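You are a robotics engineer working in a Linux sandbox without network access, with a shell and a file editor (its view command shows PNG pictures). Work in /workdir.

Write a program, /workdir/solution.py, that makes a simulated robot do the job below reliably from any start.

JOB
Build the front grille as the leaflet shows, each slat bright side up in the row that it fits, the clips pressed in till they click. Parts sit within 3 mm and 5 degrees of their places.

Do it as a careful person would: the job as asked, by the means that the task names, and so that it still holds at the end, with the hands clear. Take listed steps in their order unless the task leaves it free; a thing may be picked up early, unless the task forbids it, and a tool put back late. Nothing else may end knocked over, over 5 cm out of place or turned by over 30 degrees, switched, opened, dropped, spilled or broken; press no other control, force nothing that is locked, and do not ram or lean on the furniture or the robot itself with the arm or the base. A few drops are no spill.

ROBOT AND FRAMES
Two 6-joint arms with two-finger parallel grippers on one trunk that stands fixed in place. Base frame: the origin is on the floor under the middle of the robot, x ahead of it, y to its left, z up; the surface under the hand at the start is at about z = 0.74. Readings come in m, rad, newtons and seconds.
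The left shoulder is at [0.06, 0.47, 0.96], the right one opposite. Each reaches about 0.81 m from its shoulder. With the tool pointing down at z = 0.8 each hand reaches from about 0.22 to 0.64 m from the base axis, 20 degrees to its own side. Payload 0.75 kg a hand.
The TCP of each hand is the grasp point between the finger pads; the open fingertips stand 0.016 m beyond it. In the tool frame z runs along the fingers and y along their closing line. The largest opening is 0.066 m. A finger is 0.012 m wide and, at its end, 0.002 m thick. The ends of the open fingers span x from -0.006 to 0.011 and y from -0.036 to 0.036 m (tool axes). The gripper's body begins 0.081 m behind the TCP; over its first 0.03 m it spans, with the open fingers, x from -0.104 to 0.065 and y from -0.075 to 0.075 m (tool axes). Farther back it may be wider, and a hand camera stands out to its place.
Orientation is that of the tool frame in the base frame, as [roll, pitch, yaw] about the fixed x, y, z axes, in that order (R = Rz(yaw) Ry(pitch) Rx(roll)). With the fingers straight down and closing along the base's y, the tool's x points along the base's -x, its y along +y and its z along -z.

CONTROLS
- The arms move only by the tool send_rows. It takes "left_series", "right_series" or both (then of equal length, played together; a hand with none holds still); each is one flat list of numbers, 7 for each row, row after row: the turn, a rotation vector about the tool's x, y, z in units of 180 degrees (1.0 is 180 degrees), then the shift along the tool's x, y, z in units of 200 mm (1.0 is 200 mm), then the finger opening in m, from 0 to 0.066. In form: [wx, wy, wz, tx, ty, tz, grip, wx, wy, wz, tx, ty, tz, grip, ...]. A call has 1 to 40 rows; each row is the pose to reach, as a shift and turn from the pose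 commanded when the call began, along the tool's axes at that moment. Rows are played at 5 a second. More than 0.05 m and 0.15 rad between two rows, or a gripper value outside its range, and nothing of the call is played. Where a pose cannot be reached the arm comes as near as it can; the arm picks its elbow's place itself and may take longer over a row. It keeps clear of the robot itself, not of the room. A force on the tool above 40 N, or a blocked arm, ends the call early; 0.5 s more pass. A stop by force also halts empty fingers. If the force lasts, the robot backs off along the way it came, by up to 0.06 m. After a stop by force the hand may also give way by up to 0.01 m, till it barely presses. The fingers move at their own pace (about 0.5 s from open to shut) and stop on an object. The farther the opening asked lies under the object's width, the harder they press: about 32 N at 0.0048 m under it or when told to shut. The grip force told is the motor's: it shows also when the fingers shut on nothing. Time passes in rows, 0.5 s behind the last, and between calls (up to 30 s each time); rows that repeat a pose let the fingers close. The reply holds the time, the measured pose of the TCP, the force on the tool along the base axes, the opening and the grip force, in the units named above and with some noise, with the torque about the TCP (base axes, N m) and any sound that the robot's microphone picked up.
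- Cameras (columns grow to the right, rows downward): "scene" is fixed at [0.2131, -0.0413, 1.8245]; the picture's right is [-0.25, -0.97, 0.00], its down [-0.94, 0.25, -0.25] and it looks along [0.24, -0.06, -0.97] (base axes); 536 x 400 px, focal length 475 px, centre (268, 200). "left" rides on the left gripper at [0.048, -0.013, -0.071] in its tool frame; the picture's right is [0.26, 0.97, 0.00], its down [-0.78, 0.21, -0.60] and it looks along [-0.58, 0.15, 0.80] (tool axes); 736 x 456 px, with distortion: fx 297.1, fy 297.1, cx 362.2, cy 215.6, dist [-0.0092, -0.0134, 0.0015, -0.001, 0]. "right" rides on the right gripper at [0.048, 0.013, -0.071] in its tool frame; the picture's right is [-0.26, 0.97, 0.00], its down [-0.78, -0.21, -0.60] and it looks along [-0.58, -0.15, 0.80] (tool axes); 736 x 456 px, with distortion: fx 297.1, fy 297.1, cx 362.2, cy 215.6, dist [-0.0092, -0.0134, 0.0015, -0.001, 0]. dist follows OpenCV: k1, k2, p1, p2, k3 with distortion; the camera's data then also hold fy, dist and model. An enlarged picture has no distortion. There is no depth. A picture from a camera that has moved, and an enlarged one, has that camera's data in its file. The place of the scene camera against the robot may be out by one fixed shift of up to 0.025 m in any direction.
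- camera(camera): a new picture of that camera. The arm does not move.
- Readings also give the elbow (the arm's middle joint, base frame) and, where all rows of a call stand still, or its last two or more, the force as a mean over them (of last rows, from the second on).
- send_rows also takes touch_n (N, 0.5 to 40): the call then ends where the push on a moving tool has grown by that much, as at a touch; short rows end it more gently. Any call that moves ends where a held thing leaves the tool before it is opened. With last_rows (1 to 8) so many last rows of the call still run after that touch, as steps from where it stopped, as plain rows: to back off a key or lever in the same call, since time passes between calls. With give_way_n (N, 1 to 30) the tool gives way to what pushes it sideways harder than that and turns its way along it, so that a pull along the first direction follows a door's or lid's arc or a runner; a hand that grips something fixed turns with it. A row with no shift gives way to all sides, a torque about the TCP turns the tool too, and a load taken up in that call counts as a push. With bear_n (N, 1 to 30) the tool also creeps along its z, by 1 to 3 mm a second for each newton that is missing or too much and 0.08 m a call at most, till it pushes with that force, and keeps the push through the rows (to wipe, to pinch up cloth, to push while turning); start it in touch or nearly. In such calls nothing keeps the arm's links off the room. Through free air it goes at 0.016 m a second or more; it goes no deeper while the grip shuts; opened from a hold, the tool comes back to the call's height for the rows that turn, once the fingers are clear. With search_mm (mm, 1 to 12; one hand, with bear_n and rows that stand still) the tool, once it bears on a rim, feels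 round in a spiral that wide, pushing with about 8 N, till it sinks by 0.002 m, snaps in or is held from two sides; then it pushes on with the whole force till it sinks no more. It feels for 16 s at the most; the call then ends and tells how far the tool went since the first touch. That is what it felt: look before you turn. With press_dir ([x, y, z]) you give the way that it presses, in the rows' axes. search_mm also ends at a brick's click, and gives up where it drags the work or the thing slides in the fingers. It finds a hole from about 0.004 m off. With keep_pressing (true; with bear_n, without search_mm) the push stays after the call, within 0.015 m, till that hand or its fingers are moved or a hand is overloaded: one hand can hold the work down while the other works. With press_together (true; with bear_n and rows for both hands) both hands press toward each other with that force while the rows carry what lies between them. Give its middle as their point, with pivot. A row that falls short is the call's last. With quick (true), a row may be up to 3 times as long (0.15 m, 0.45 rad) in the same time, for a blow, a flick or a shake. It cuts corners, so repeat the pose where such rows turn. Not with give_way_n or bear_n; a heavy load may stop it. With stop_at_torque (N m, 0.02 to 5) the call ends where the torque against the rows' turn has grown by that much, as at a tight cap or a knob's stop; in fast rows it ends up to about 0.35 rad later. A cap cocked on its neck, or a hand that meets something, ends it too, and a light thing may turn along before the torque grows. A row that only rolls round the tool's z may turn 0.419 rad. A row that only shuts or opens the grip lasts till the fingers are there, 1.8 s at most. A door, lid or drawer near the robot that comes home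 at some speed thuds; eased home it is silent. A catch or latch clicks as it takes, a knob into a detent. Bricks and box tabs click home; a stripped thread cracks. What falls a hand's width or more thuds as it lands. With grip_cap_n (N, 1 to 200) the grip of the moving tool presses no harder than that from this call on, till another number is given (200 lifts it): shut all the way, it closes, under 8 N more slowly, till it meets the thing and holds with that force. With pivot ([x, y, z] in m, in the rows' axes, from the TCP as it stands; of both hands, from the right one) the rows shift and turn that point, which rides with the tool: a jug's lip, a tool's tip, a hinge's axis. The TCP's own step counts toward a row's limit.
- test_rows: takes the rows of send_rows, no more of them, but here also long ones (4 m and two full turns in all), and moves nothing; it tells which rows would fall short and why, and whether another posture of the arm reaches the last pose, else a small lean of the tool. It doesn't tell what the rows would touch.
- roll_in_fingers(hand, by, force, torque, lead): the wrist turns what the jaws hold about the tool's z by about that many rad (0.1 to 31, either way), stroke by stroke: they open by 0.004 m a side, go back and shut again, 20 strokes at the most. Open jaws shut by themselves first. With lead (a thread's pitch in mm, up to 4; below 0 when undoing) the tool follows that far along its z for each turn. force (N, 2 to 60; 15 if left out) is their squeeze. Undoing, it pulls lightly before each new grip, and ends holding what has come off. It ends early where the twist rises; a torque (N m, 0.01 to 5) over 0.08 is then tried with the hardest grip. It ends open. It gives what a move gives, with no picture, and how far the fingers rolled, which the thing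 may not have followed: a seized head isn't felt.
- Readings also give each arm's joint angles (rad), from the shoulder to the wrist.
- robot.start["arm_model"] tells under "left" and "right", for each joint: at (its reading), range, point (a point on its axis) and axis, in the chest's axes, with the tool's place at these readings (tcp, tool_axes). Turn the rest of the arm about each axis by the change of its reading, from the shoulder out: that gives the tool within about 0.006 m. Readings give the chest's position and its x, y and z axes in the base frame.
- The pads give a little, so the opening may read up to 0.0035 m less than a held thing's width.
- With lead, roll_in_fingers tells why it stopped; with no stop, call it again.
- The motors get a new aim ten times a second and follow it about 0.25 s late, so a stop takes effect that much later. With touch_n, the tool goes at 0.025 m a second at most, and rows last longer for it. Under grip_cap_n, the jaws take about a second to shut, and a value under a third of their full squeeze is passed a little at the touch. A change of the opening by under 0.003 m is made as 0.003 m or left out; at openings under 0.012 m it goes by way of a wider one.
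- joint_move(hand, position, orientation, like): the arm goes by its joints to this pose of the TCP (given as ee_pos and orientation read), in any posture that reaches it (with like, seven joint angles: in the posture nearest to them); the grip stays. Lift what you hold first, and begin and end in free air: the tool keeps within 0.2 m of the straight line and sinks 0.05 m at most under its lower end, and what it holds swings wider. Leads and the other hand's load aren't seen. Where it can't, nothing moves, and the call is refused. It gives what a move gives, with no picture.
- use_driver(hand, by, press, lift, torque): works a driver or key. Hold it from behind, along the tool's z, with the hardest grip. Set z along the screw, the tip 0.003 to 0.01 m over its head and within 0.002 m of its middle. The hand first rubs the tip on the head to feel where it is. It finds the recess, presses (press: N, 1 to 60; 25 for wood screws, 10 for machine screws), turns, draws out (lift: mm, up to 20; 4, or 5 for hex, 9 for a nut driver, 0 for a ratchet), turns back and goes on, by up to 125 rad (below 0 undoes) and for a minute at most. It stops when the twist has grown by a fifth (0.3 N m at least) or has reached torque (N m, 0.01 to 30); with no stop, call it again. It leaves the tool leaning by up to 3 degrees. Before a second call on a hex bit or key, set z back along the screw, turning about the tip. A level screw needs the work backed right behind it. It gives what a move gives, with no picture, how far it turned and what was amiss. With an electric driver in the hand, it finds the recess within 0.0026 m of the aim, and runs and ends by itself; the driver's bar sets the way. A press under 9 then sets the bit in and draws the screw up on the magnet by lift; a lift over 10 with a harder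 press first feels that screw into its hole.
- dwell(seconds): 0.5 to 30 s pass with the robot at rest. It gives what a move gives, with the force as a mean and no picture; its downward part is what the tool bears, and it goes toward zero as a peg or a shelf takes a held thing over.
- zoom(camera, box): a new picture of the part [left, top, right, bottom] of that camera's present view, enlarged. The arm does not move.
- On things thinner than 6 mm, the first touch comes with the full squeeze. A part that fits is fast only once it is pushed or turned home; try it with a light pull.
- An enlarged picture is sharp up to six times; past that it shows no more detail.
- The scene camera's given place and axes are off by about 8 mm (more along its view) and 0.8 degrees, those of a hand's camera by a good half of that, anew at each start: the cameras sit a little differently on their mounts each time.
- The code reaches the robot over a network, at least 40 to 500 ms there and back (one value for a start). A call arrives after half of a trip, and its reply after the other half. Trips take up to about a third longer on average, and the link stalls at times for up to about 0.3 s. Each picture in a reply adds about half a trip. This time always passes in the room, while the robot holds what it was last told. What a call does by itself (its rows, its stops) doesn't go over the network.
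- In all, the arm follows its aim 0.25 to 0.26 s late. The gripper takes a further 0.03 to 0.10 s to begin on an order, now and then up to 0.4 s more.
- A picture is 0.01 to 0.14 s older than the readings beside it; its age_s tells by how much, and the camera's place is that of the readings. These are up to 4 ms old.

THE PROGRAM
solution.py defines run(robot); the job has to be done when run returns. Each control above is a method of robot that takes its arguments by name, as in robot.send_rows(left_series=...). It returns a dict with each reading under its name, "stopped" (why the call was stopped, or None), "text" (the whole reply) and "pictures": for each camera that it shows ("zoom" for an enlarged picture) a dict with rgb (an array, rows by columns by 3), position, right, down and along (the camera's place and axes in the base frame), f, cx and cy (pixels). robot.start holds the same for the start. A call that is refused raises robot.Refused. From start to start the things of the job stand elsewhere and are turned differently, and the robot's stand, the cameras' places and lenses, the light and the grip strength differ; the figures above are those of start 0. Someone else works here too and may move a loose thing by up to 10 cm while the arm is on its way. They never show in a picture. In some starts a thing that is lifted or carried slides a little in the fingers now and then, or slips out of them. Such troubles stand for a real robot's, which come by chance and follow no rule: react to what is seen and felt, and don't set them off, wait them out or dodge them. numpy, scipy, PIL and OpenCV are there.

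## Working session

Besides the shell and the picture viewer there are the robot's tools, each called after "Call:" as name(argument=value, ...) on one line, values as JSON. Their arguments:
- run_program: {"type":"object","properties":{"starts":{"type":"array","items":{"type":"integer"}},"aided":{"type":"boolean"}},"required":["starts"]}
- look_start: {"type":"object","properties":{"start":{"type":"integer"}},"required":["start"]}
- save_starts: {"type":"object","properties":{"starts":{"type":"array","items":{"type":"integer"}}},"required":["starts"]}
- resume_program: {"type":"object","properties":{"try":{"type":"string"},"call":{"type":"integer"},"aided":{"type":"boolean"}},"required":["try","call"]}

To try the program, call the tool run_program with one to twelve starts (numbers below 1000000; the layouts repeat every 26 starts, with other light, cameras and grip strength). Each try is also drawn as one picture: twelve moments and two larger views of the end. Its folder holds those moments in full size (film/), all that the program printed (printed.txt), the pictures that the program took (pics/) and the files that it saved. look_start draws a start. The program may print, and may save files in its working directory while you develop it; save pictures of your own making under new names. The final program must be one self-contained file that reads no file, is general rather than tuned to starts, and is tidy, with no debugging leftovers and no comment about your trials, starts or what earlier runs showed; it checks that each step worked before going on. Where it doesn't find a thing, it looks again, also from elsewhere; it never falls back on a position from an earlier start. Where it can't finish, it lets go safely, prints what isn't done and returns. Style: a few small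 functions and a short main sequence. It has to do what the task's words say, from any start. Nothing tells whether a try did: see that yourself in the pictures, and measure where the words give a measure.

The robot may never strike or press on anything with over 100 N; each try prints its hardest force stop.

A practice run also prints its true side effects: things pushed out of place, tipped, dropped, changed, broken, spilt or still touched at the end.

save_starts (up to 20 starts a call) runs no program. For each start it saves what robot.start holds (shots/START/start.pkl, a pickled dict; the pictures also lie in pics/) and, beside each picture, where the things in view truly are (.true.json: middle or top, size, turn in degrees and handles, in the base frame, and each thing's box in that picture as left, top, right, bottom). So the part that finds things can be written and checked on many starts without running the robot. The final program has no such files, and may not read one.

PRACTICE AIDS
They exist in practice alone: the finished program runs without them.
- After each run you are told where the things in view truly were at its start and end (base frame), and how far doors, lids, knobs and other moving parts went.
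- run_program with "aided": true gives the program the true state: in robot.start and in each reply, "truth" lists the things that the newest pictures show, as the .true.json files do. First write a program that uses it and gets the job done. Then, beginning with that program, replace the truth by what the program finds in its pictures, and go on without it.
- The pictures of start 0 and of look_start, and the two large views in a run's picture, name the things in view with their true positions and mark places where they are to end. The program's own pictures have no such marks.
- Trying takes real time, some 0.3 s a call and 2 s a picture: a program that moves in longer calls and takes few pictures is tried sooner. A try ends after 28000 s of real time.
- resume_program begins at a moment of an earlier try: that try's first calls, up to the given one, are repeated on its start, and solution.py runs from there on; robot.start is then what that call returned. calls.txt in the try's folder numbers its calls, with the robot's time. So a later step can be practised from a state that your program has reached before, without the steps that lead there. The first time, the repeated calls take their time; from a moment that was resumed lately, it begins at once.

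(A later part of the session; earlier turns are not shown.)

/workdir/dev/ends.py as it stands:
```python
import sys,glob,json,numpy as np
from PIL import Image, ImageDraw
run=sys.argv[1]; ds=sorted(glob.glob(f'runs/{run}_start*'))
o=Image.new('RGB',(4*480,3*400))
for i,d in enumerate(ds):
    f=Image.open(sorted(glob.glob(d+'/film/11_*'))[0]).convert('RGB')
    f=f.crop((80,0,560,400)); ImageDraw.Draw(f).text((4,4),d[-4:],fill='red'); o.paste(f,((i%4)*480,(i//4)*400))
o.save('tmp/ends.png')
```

Call:
run_program(starts=[1183,1209,1205,1191,1196,1206,1208,1185,1187,1192,1193,1194])

```text
start 1183: the program ran to its end; ended at 1729 s after 849 calls; force stops 0; side effects: none; picture: runs/092_start1183/film.png
truly, at the start (base frame, m): grille frame middle [0.414, 0.022, 0.755], turned 77.0 degrees; shortest grille slat middle [0.49, 0.385, 0.76], turned 0.0 degrees; short grille slat middle [0.49, 0.505, 0.76], turned 0.0 degrees; medium grille slat middle [0.49, 0.345, 0.76], turned 0.0 degrees; long grille slat middle [0.49, 0.425, 0.76], turned 0.0 degrees; longest grille slat middle [0.49, 0.465, 0.76], turned 0.0 degrees; grille surround middle [0.475, -0.321, 0.747], turned -171.0 degrees; push clip middle [0.604, 0.241, 0.747], turned -50.0 degrees; push clip middle [0.62, 0.127, 0.766], turned -90.0 degrees; push clip middle [0.618, 0.057, 0.752], turned 7.0 degrees; push clip middle [0.609, -0.03, 0.747], turned 60.0 degrees; slat rest middle [0.49, 0.425, 0.746], turned 0.0 degrees; clip stand middle [0.62, 0.1, 0.757], turned -90.0 degrees
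truly, at the end (base frame, m): grille frame middle [0.416, 0.02, 0.755], turned 77.0 degrees; shortest grille slat middle [0.469, 0.008, 0.756], turned 77.0 degrees; short grille slat middle [0.442, 0.014, 0.756], turned 77.0 degrees; medium grille slat middle [0.415, 0.02, 0.756], turned -103.0 degrees; long grille slat middle [0.389, 0.027, 0.756], turned -103.0 degrees; longest grille slat middle [0.363, 0.033, 0.756], turned -103.0 degrees; grille surround middle [0.416, 0.02, 0.772], turned 77.0 degrees; push clip middle [0.524, 0.112, 0.771], turned 129.0 degrees; push clip middle [0.299, -0.109, 0.771], turned -133.0 degrees; push clip middle [0.367, 0.187, 0.771], turned 116.0 degrees; push clip middle [0.473, -0.11, 0.771], turned -114.0 degrees

start 1209: the program ran to its end; ended at 2026 s after 905 calls; force stops 0; side effects: none; picture: runs/092_start1209/film.png
truly, at the start (base frame, m): grille frame middle [0.414, 0.022, 0.755], turned 77.0 degrees; shortest grille slat middle [0.49, 0.385, 0.76], turned 0.0 degrees; short grille slat middle [0.49, 0.505, 0.76], turned 0.0 degrees; medium grille slat middle [0.49, 0.345, 0.76], turned 0.0 degrees; long grille slat middle [0.49, 0.425, 0.76], turned 0.0 degrees; longest grille slat middle [0.49, 0.465, 0.76], turned 0.0 degrees; grille surround middle [0.475, -0.321, 0.747], turned -172.0 degrees; push clip middle [0.604, 0.241, 0.747], turned -50.0 degrees; push clip middle [0.62, 0.127, 0.766], turned -90.0 degrees; push clip middle [0.618, 0.057, 0.752], turned 7.0 degrees; push clip middle [0.609, -0.03, 0.747], turned 60.0 degrees; clip stand middle [0.62, 0.1, 0.757], turned -90.0 degrees; slat rest middle [0.49, 0.425, 0.746], turned 0.0 degrees
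truly, at the end (base frame, m): grille frame middle [0.416, 0.018, 0.755], turned 77.0 degrees; shortest grille slat middle [0.469, 0.007, 0.756], turned 77.0 degrees; short grille slat middle [0.442, 0.013, 0.756], turned -103.0 degrees; medium grille slat middle [0.415, 0.019, 0.756], turned -103.0 degrees; long grille slat middle [0.389, 0.025, 0.756], turned -103.0 degrees; longest grille slat middle [0.363, 0.031, 0.756], turned -103.0 degrees; grille surround middle [0.416, 0.019, 0.772], turned 77.0 degrees; push clip middle [0.524, 0.111, 0.771], turned 132.0 degrees; push clip middle [0.366, 0.185, 0.771], turned -112.0 degrees; push clip middle [0.474, -0.112, 0.771], turned -84.0 degrees; push clip middle [0.3, -0.111, 0.771], turned 72.0 degrees

start 1205: the program ran to its end; ended at 1709 s after 777 calls; force stops 0; side effects: none; picture: runs/092_start1205/film.png
truly, at the start (base frame, m): grille frame middle [0.367, 0.008, 0.755], turned -91.0 degrees; shortest grille slat middle [0.456, 0.327, 0.76], turned 9.0 degrees; short grille slat middle [0.436, 0.465, 0.756], turned -178.0 degrees; medium grille slat middle [0.463, 0.288, 0.76], turned 9.0 degrees; long grille slat middle [0.449, 0.367, 0.76], turned 9.0 degrees; longest grille slat middle [0.443, 0.406, 0.76], turned 9.0 degrees; grille surround middle [0.463, -0.355, 0.747], turned 175.0 degrees; push clip middle [0.541, 0.1, 0.747], turned -32.0 degrees; push clip middle [0.552, -0.015, 0.766], turned -96.0 degrees; push clip middle [0.546, -0.069, 0.766], turned -96.0 degrees; push clip middle [0.541, -0.124, 0.766], turned -96.0 degrees; slat rest middle [0.449, 0.367, 0.746], turned 9.0 degrees; clip stand middle [0.549, -0.042, 0.757], turned -96.0 degrees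; leaflet middle [0.76, 0.057, 0.873], turned -80.0 degrees
truly, at the end (base frame, m): grille frame middle [0.367, 0.007, 0.755], turned -91.0 degrees; shortest grille slat middle [0.313, 0.009, 0.756], turned -91.0 degrees; short grille slat middle [0.34, 0.008, 0.756], turned 89.0 degrees; medium grille slat middle [0.367, 0.008, 0.756], turned -91.0 degrees; long grille slat middle [0.394, 0.006, 0.756], turned -91.0 degrees; longest grille slat middle [0.421, 0.007, 0.756], turned -91.0 degrees; grille surround middle [0.367, 0.007, 0.772], turned -91.0 degrees; push clip middle [0.455, 0.157, 0.771], turned 137.0 degrees; push clip middle [0.284, 0.123, 0.771], turned -49.0 degrees; push clip middle [0.28, -0.105, 0.771], turned -51.0 degrees; push clip middle [0.449, -0.146, 0.771], turned -80.0 degrees

start 1191: the program ran to its end; ended at 1726 s after 826 calls; force stops 0; side effects: none; picture: runs/092_start1191/film.png
truly, at the start (base frame, m): grille frame middle [0.377, -0.139, 0.755], turned -83.0 degrees; shortest grille slat middle [0.454, 0.148, 0.76], turned -3.0 degrees; short grille slat middle [0.432, 0.315, 0.748], turned 178.0 degrees; medium grille slat middle [0.452, 0.108, 0.76], turned -3.0 degrees; long grille slat middle [0.456, 0.188, 0.76], turned -3.0 degrees; longest grille slat middle [0.459, 0.228, 0.76], turned -3.0 degrees; grille surround middle [0.521, -0.567, 0.747], turned 92.0 degrees; push clip middle [0.643, -0.081, 0.747], turned -138.0 degrees; push clip middle [0.565, -0.1, 0.752], turned 2.0 degrees; push clip middle [0.57, -0.178, 0.766], turned -90.0 degrees; push clip middle [0.656, -0.18, 0.747], turned 66.0 degrees; slat rest middle [0.456, 0.188, 0.746], turned -3.0 degrees; clip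 stand middle [0.57, -0.15, 0.757], turned -90.0 degrees
truly, at the end (base frame, m): grille frame middle [0.377, -0.141, 0.755], turned -82.0 degrees; shortest grille slat middle [0.323, -0.148, 0.756], turned -82.0 degrees; short grille slat middle [0.35, -0.144, 0.756], turned -82.0 degrees; medium grille slat middle [0.377, -0.14, 0.756], turned -82.0 degrees; long grille slat middle [0.404, -0.137, 0.756], turned -82.0 degrees; longest grille slat middle [0.43, -0.133, 0.756], turned -82.0 degrees; grille surround middle [0.377, -0.141, 0.772], turned -82.0 degrees; push clip middle [0.441, 0.021, 0.771], turned 66.0 degrees; push clip middle [0.278, -0.039, 0.771], turned 12.0 degrees; push clip middle [0.482, -0.28, 0.771], turned -98.0 degrees; push clip middle [0.308, -0.266, 0.771], turned 17.0 degrees

start 1196: the program ran to its end; ended at 1758 s after 840 calls; force stops 0; side effects: none; picture: runs/092_start1196/film.png
truly, at the start (base frame, m): grille frame middle [0.389, -0.15, 0.755], turned 94.0 degrees; shortest grille slat middle [0.495, 0.14, 0.76], turned 6.0 degrees; short grille slat middle [0.482, 0.259, 0.76], turned 6.0 degrees; medium grille slat middle [0.5, 0.1, 0.76], turned 6.0 degrees; long grille slat middle [0.491, 0.18, 0.76], turned 6.0 degrees; longest grille slat middle [0.486, 0.22, 0.76], turned 6.0 degrees; grille surround middle [0.455, -0.505, 0.747], turned -176.0 degrees; push clip middle [0.567, 0.02, 0.747], turned -119.0 degrees; push clip middle [0.57, -0.123, 0.766], turned -90.0 degrees; push clip middle [0.57, -0.195, 0.752], turned 171.0 degrees; push clip middle [0.646, -0.171, 0.747], turned -7.0 degrees; clip stand middle [0.57, -0.15, 0.757], turned -90.0 degrees; slat rest middle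 [0.491, 0.18, 0.746], turned 6.0 degrees
truly, at the end (base frame, m): grille frame middle [0.391, -0.153, 0.755], turned 94.0 degrees; shortest grille slat middle [0.445, -0.149, 0.756], turned -86.0 degrees; short grille slat middle [0.417, -0.151, 0.756], turned 94.0 degrees; medium grille slat middle [0.391, -0.153, 0.756], turned -86.0 degrees; long grille slat middle [0.363, -0.155, 0.756], turned -86.0 degrees; longest grille slat middle [0.337, -0.157, 0.756], turned -86.0 degrees; grille surround middle [0.391, -0.154, 0.772], turned 94.0 degrees; push clip middle [0.484, -0.261, 0.771], turned -114.0 degrees; push clip middle [0.295, -0.008, 0.771], turned -53.0 degrees; push clip middle [0.468, -0.033, 0.771], turned -91.0 degrees; push clip middle [0.317, -0.311, 0.771], turned 30.0 degrees

start 1206: the program ran to its end; ended at 2020 s after 913 calls; force stops 0; side effects: none; picture: runs/092_start1206/film.png
truly, at the start (base frame, m): grille frame middle [0.385, 0.045, 0.755], turned -81.0 degrees; shortest grille slat middle [0.477, 0.347, 0.76], turned -6.0 degrees; short grille slat middle [0.43, 0.524, 0.748], turned 2.0 degrees; medium grille slat middle [0.473, 0.308, 0.76], turned -6.0 degrees; long grille slat middle [0.481, 0.387, 0.76], turned -6.0 degrees; longest grille slat middle [0.485, 0.427, 0.76], turned -6.0 degrees; grille surround middle [0.476, -0.414, 0.747], turned 11.0 degrees; push clip middle [0.599, 0.155, 0.747], turned 83.0 degrees; push clip middle [0.603, 0.054, 0.752], turned -177.0 degrees; push clip middle [0.613, -0.018, 0.766], turned -86.0 degrees; push clip middle [0.617, -0.073, 0.766], turned -86.0 degrees; slat rest middle [0.481, 0.387, 0.746], turned -6.0 degrees; clip stand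 middle [0.611, 0.009, 0.757], turned -86.0 degrees; leaflet middle [0.799, 0.078, 0.873], turned -77.0 degrees
truly, at the end (base frame, m): grille frame middle [0.386, 0.046, 0.755], turned -81.0 degrees; shortest grille slat middle [0.333, 0.038, 0.756], turned -81.0 degrees; short grille slat middle [0.359, 0.042, 0.756], turned -81.0 degrees; medium grille slat middle [0.386, 0.046, 0.756], turned -81.0 degrees; long grille slat middle [0.413, 0.05, 0.756], turned -81.0 degrees; longest grille slat middle [0.439, 0.054, 0.756], turned -81.0 degrees; grille surround middle [0.386, 0.046, 0.772], turned -81.0 degrees; push clip middle [0.319, -0.08, 0.771], turned 115.0 degrees; push clip middle [0.447, 0.208, 0.771], turned 81.0 degrees; push clip middle [0.493, -0.092, 0.771], turned -81.0 degrees; push clip middle [0.285, 0.146, 0.771], turned -18.0 degrees

start 1208: the program ran to its end; ended at 1664 s after 789 calls; force stops 0; side effects: none; picture: runs/092_start1208/film.png
truly, at the start (base frame, m): grille frame middle [0.383, -0.077, 0.755], turned -92.0 degrees; shortest grille slat middle [0.511, 0.201, 0.76], turned 7.0 degrees; short grille slat middle [0.442, 0.444, 0.748], turned 179.0 degrees; medium grille slat middle [0.516, 0.161, 0.76], turned 7.0 degrees; long grille slat middle [0.506, 0.24, 0.76], turned 7.0 degrees; longest grille slat middle [0.501, 0.28, 0.76], turned 7.0 degrees; grille surround middle [0.507, -0.501, 0.747], turned -150.0 degrees; push clip middle [0.6, 0.049, 0.747], turned -29.0 degrees; push clip middle [0.577, -0.047, 0.752], turned 54.0 degrees; push clip middle [0.612, -0.109, 0.766], turned -60.0 degrees; push clip middle [0.64, -0.156, 0.766], turned -60.0 degrees; slat rest middle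 [0.506, 0.24, 0.746], turned 7.0 degrees; clip stand middle [0.599, -0.085, 0.757], turned -60.0 degrees
truly, at the end (base frame, m): grille frame middle [0.385, -0.079, 0.755], turned -92.0 degrees; shortest grille slat middle [0.331, -0.077, 0.756], turned -92.0 degrees; short grille slat middle [0.358, -0.078, 0.756], turned -92.0 degrees; medium grille slat middle [0.385, -0.079, 0.756], turned -92.0 degrees; long grille slat middle [0.412, -0.08, 0.756], turned -92.0 degrees; longest grille slat middle [0.439, -0.08, 0.756], turned -92.0 degrees; grille surround middle [0.385, -0.079, 0.772], turned -92.0 degrees; push clip middle [0.475, 0.069, 0.771], turned -156.0 degrees; push clip middle [0.296, -0.191, 0.771], turned -110.0 degrees; push clip middle [0.304, 0.038, 0.771], turned -34.0 degrees; push clip middle [0.465, -0.234, 0.771], turned -66.0 degrees

start 1185: the program ran to its end; ended at 1567 s after 779 calls; force stops 0; side effects: none; picture: runs/092_start1185/film.png
truly, at the start (base frame, m): grille frame middle [0.398, 0.036, 0.755], turned -96.0 degrees; shortest grille slat middle [0.504, 0.347, 0.76], turned -8.0 degrees; short grille slat middle [0.555, 0.499, 0.755], turned 7.0 degrees; medium grille slat middle [0.499, 0.307, 0.76], turned -8.0 degrees; long grille slat middle [0.51, 0.387, 0.76], turned -8.0 degrees; longest grille slat middle [0.515, 0.426, 0.76], turned -8.0 degrees; grille surround middle [0.492, -0.413, 0.747], turned -47.0 degrees; push clip middle [0.587, 0.217, 0.747], turned 15.0 degrees; push clip middle [0.589, 0.096, 0.766], turned -95.0 degrees; push clip middle [0.584, 0.041, 0.766], turned -95.0 degrees; push clip middle [0.558, -0.036, 0.749], turned 9.0 degrees; slat rest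 middle [0.51, 0.387, 0.746], turned -8.0 degrees; clip stand middle [0.587, 0.069, 0.757], turned -95.0 degrees
truly, at the end (base frame, m): grille frame middle [0.4, 0.035, 0.755], turned -96.0 degrees; shortest grille slat middle [0.346, 0.041, 0.756], turned -97.0 degrees; short grille slat middle [0.373, 0.038, 0.756], turned -96.0 degrees; medium grille slat middle [0.399, 0.035, 0.756], turned -97.0 degrees; long grille slat middle [0.427, 0.032, 0.756], turned -96.0 degrees; longest grille slat middle [0.453, 0.029, 0.756], turned -96.0 degrees; grille surround middle [0.4, 0.035, 0.772], turned -97.0 degrees; push clip middle [0.328, 0.158, 0.771], turned 100.0 degrees; push clip middle [0.302, -0.069, 0.771], turned -113.0 degrees; push clip middle [0.501, 0.176, 0.771], turned -87.0 degrees; push clip middle [0.467, -0.126, 0.771], turned -170.0 degrees

start 1187: the program ran to its end; ended at 1984 s after 894 calls; force stops 0; side effects: none; picture: runs/092_start1187/film.png
truly, at the start (base frame, m): grille frame middle [0.454, -0.096, 0.755], turned -92.0 degrees; shortest grille slat middle [0.428, 0.221, 0.76], turned -14.0 degrees; short grille slat middle [0.484, 0.388, 0.745], turned -1.0 degrees; medium grille slat middle [0.418, 0.182, 0.76], turned -14.0 degrees; long grille slat middle [0.437, 0.26, 0.76], turned -14.0 degrees; longest grille slat middle [0.447, 0.299, 0.76], turned -14.0 degrees; grille surround middle [0.468, -0.546, 0.747], turned 101.0 degrees; push clip middle [0.644, 0.076, 0.747], turned 3.0 degrees; push clip middle [0.62, -0.098, 0.766], turned -96.0 degrees; push clip middle [0.615, -0.153, 0.766], turned -96.0 degrees; push clip middle [0.612, -0.236, 0.749], turned -9.0 degrees; slat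 rest middle [0.437, 0.26, 0.746], turned -14.0 degrees; clip stand middle [0.617, -0.126, 0.757], turned -96.0 degrees
truly, at the end (base frame, m): grille frame middle [0.457, -0.096, 0.755], turned -92.0 degrees; shortest grille slat middle [0.403, -0.095, 0.756], turned 88.0 degrees; short grille slat middle [0.429, -0.096, 0.756], turned -92.0 degrees; medium grille slat middle [0.456, -0.095, 0.756], turned -92.0 degrees; long grille slat middle [0.483, -0.097, 0.756], turned 88.0 degrees; longest grille slat middle [0.51, -0.098, 0.756], turned 88.0 degrees; grille surround middle [0.457, -0.096, 0.772], turned -92.0 degrees; push clip middle [0.546, 0.053, 0.771], turned 141.0 degrees; push clip middle [0.537, -0.25, 0.771], turned -97.0 degrees; push clip middle [0.375, 0.021, 0.771], turned -82.0 degrees; push clip middle [0.368, -0.208, 0.771], turned -116.0 degrees

start 1192: the program ran to its end; ended at 1587 s after 744 calls; force stops 0; side effects: none; picture: runs/092_start1192/film.png
truly, at the start (base frame, m): grille frame middle [0.394, 0.003, 0.755], turned -80.0 degrees; shortest grille slat middle [0.459, 0.306, 0.76], turned -5.0 degrees; short grille slat middle [0.472, 0.478, 0.748], turned -177.0 degrees; medium grille slat middle [0.455, 0.266, 0.76], turned -5.0 degrees; long grille slat middle [0.462, 0.346, 0.76], turned -5.0 degrees; longest grille slat middle [0.465, 0.385, 0.76], turned -5.0 degrees; grille surround middle [0.435, -0.425, 0.747], turned 27.0 degrees; push clip middle [0.565, 0.085, 0.747], turned 14.0 degrees; push clip middle [0.603, -0.051, 0.766], turned -98.0 degrees; push clip middle [0.595, -0.106, 0.766], turned -98.0 degrees; push clip middle [0.604, -0.178, 0.749], turned -92.0 degrees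; clip stand middle [0.599, -0.079, 0.757], turned -98.0 degrees
truly, at the end (base frame, m): grille frame middle [0.394, 0.003, 0.755], turned -81.0 degrees; shortest grille slat middle [0.341, -0.005, 0.756], turned -80.0 degrees; short grille slat middle [0.368, -0.002, 0.756], turned 99.0 degrees; medium grille slat middle [0.394, 0.003, 0.756], turned -80.0 degrees; long grille slat middle [0.421, 0.008, 0.756], turned -81.0 degrees; longest grille slat middle [0.447, 0.012, 0.756], turned -80.0 degrees; grille surround middle [0.395, 0.003, 0.772], turned -80.0 degrees; push clip middle [0.453, 0.167, 0.771], turned 141.0 degrees; push clip middle [0.503, -0.133, 0.771], turned -106.0 degrees; push clip middle [0.292, 0.102, 0.771], turned -42.0 degrees; push clip middle [0.329, -0.124, 0.771], turned 25.0 degrees

start 1193: the program ran to its end; ended at 2248 s after 921 calls; force stops 0; side effects: none; picture: runs/092_start1193/film.png
truly, at the start (base frame, m): grille frame middle [0.399, -0.07, 0.755], turned -94.0 degrees; shortest grille slat middle [0.505, 0.248, 0.76], turned 21.0 degrees; short grille slat middle [0.518, 0.434, 0.748], turned -180.0 degrees; medium grille slat middle [0.519, 0.211, 0.76], turned 21.0 degrees; long grille slat middle [0.553, 0.309, 0.76], turned -158.0 degrees; longest grille slat middle [0.476, 0.323, 0.76], turned 21.0 degrees; grille surround middle [0.538, -0.495, 0.747], turned 15.0 degrees; push clip middle [0.521, 0.115, 0.747], turned -62.0 degrees; push clip middle [0.576, -0.013, 0.749], turned 9.0 degrees; push clip middle [0.63, -0.12, 0.749], turned -135.0 degrees; push clip middle [0.621, -0.191, 0.747], turned -122.0 degrees; slat rest middle [0.491, 0.285, 0.746], turned 21.0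 degrees; clip stand middle [0.599, -0.018, 0.757], turned -70.0 degrees
truly, at the end (base frame, m): grille frame middle [0.402, -0.071, 0.755], turned -94.0 degrees; shortest grille slat middle [0.348, -0.067, 0.756], turned -94.0 degrees; short grille slat middle [0.376, -0.069, 0.756], turned -94.0 degrees; medium grille slat middle [0.402, -0.071, 0.756], turned -94.0 degrees; long grille slat middle [0.429, -0.072, 0.756], turned 86.0 degrees; longest grille slat middle [0.456, -0.074, 0.756], turned 86.0 degrees; grille surround middle [0.402, -0.071, 0.772], turned -94.0 degrees; push clip middle [0.325, 0.049, 0.771], turned 20.0 degrees; push clip middle [0.477, -0.228, 0.771], turned -143.0 degrees; push clip middle [0.497, 0.075, 0.771], turned -93.0 degrees; push clip middle [0.31, -0.179, 0.771], turned 124.0 degrees
Setback: the other hand did not get hold of the part

start 1194: the program ran to its end; ended at 2060 s after 1014 calls; force stops 0; side effects: none; picture: runs/092_start1194/film.png
truly, at the start (base frame, m): grille frame middle [0.393, -0.079, 0.755], turned -90.0 degrees; shortest grille slat middle [0.424, 0.223, 0.76], turned -8.0 degrees; short grille slat middle [0.442, 0.341, 0.76], turned -8.0 degrees; medium grille slat middle [0.418, 0.183, 0.76], turned -8.0 degrees; long grille slat middle [0.43, 0.262, 0.76], turned -8.0 degrees; longest grille slat middle [0.469, 0.285, 0.76], turned 173.0 degrees; grille surround middle [0.616, -0.415, 0.747], turned 172.0 degrees; push clip middle [0.551, 0.111, 0.766], turned -79.0 degrees; push clip middle [0.55, 0.038, 0.752], turned -9.0 degrees; push clip middle [0.566, -0.016, 0.752], turned 13.0 degrees; push clip middle [0.58, -0.139, 0.747], turned -70.0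 degrees; slat rest middle [0.43, 0.262, 0.746], turned -8.0 degrees; clip stand middle [0.567, 0.03, 0.757], turned -79.0 degrees
truly, at the end (base frame, m): grille frame middle [0.394, -0.079, 0.755], turned -90.0 degrees; shortest grille slat middle [0.34, -0.079, 0.756], turned -90.0 degrees; short grille slat middle [0.367, -0.079, 0.756], turned 90.0 degrees; medium grille slat middle [0.394, -0.08, 0.756], turned 90.0 degrees; long grille slat middle [0.421, -0.079, 0.756], turned 90.0 degrees; longest grille slat middle [0.448, -0.079, 0.756], turned -90.0 degrees; grille surround middle [0.394, -0.079, 0.772], turned -90.0 degrees; push clip middle [0.309, 0.035, 0.771], turned -109.0 degrees; push clip middle [0.309, -0.193, 0.771], turned -23.0 degrees; push clip middle [0.48, 0.072, 0.771], turned 1.0 degrees; push clip middle [0.479, -0.231, 0.771], turned 50.0 degrees
```

```bash
cd /workdir && cmp solution.py old/final_092.py && echo same && wc -l solution.py && python3 dev/ends.py 092 && ls -la tmp/ends.png
```

```text
same
2012 solution.py
-rw-r--r-- 1 agent agent 2573611 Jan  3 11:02 tmp/ends.png
```

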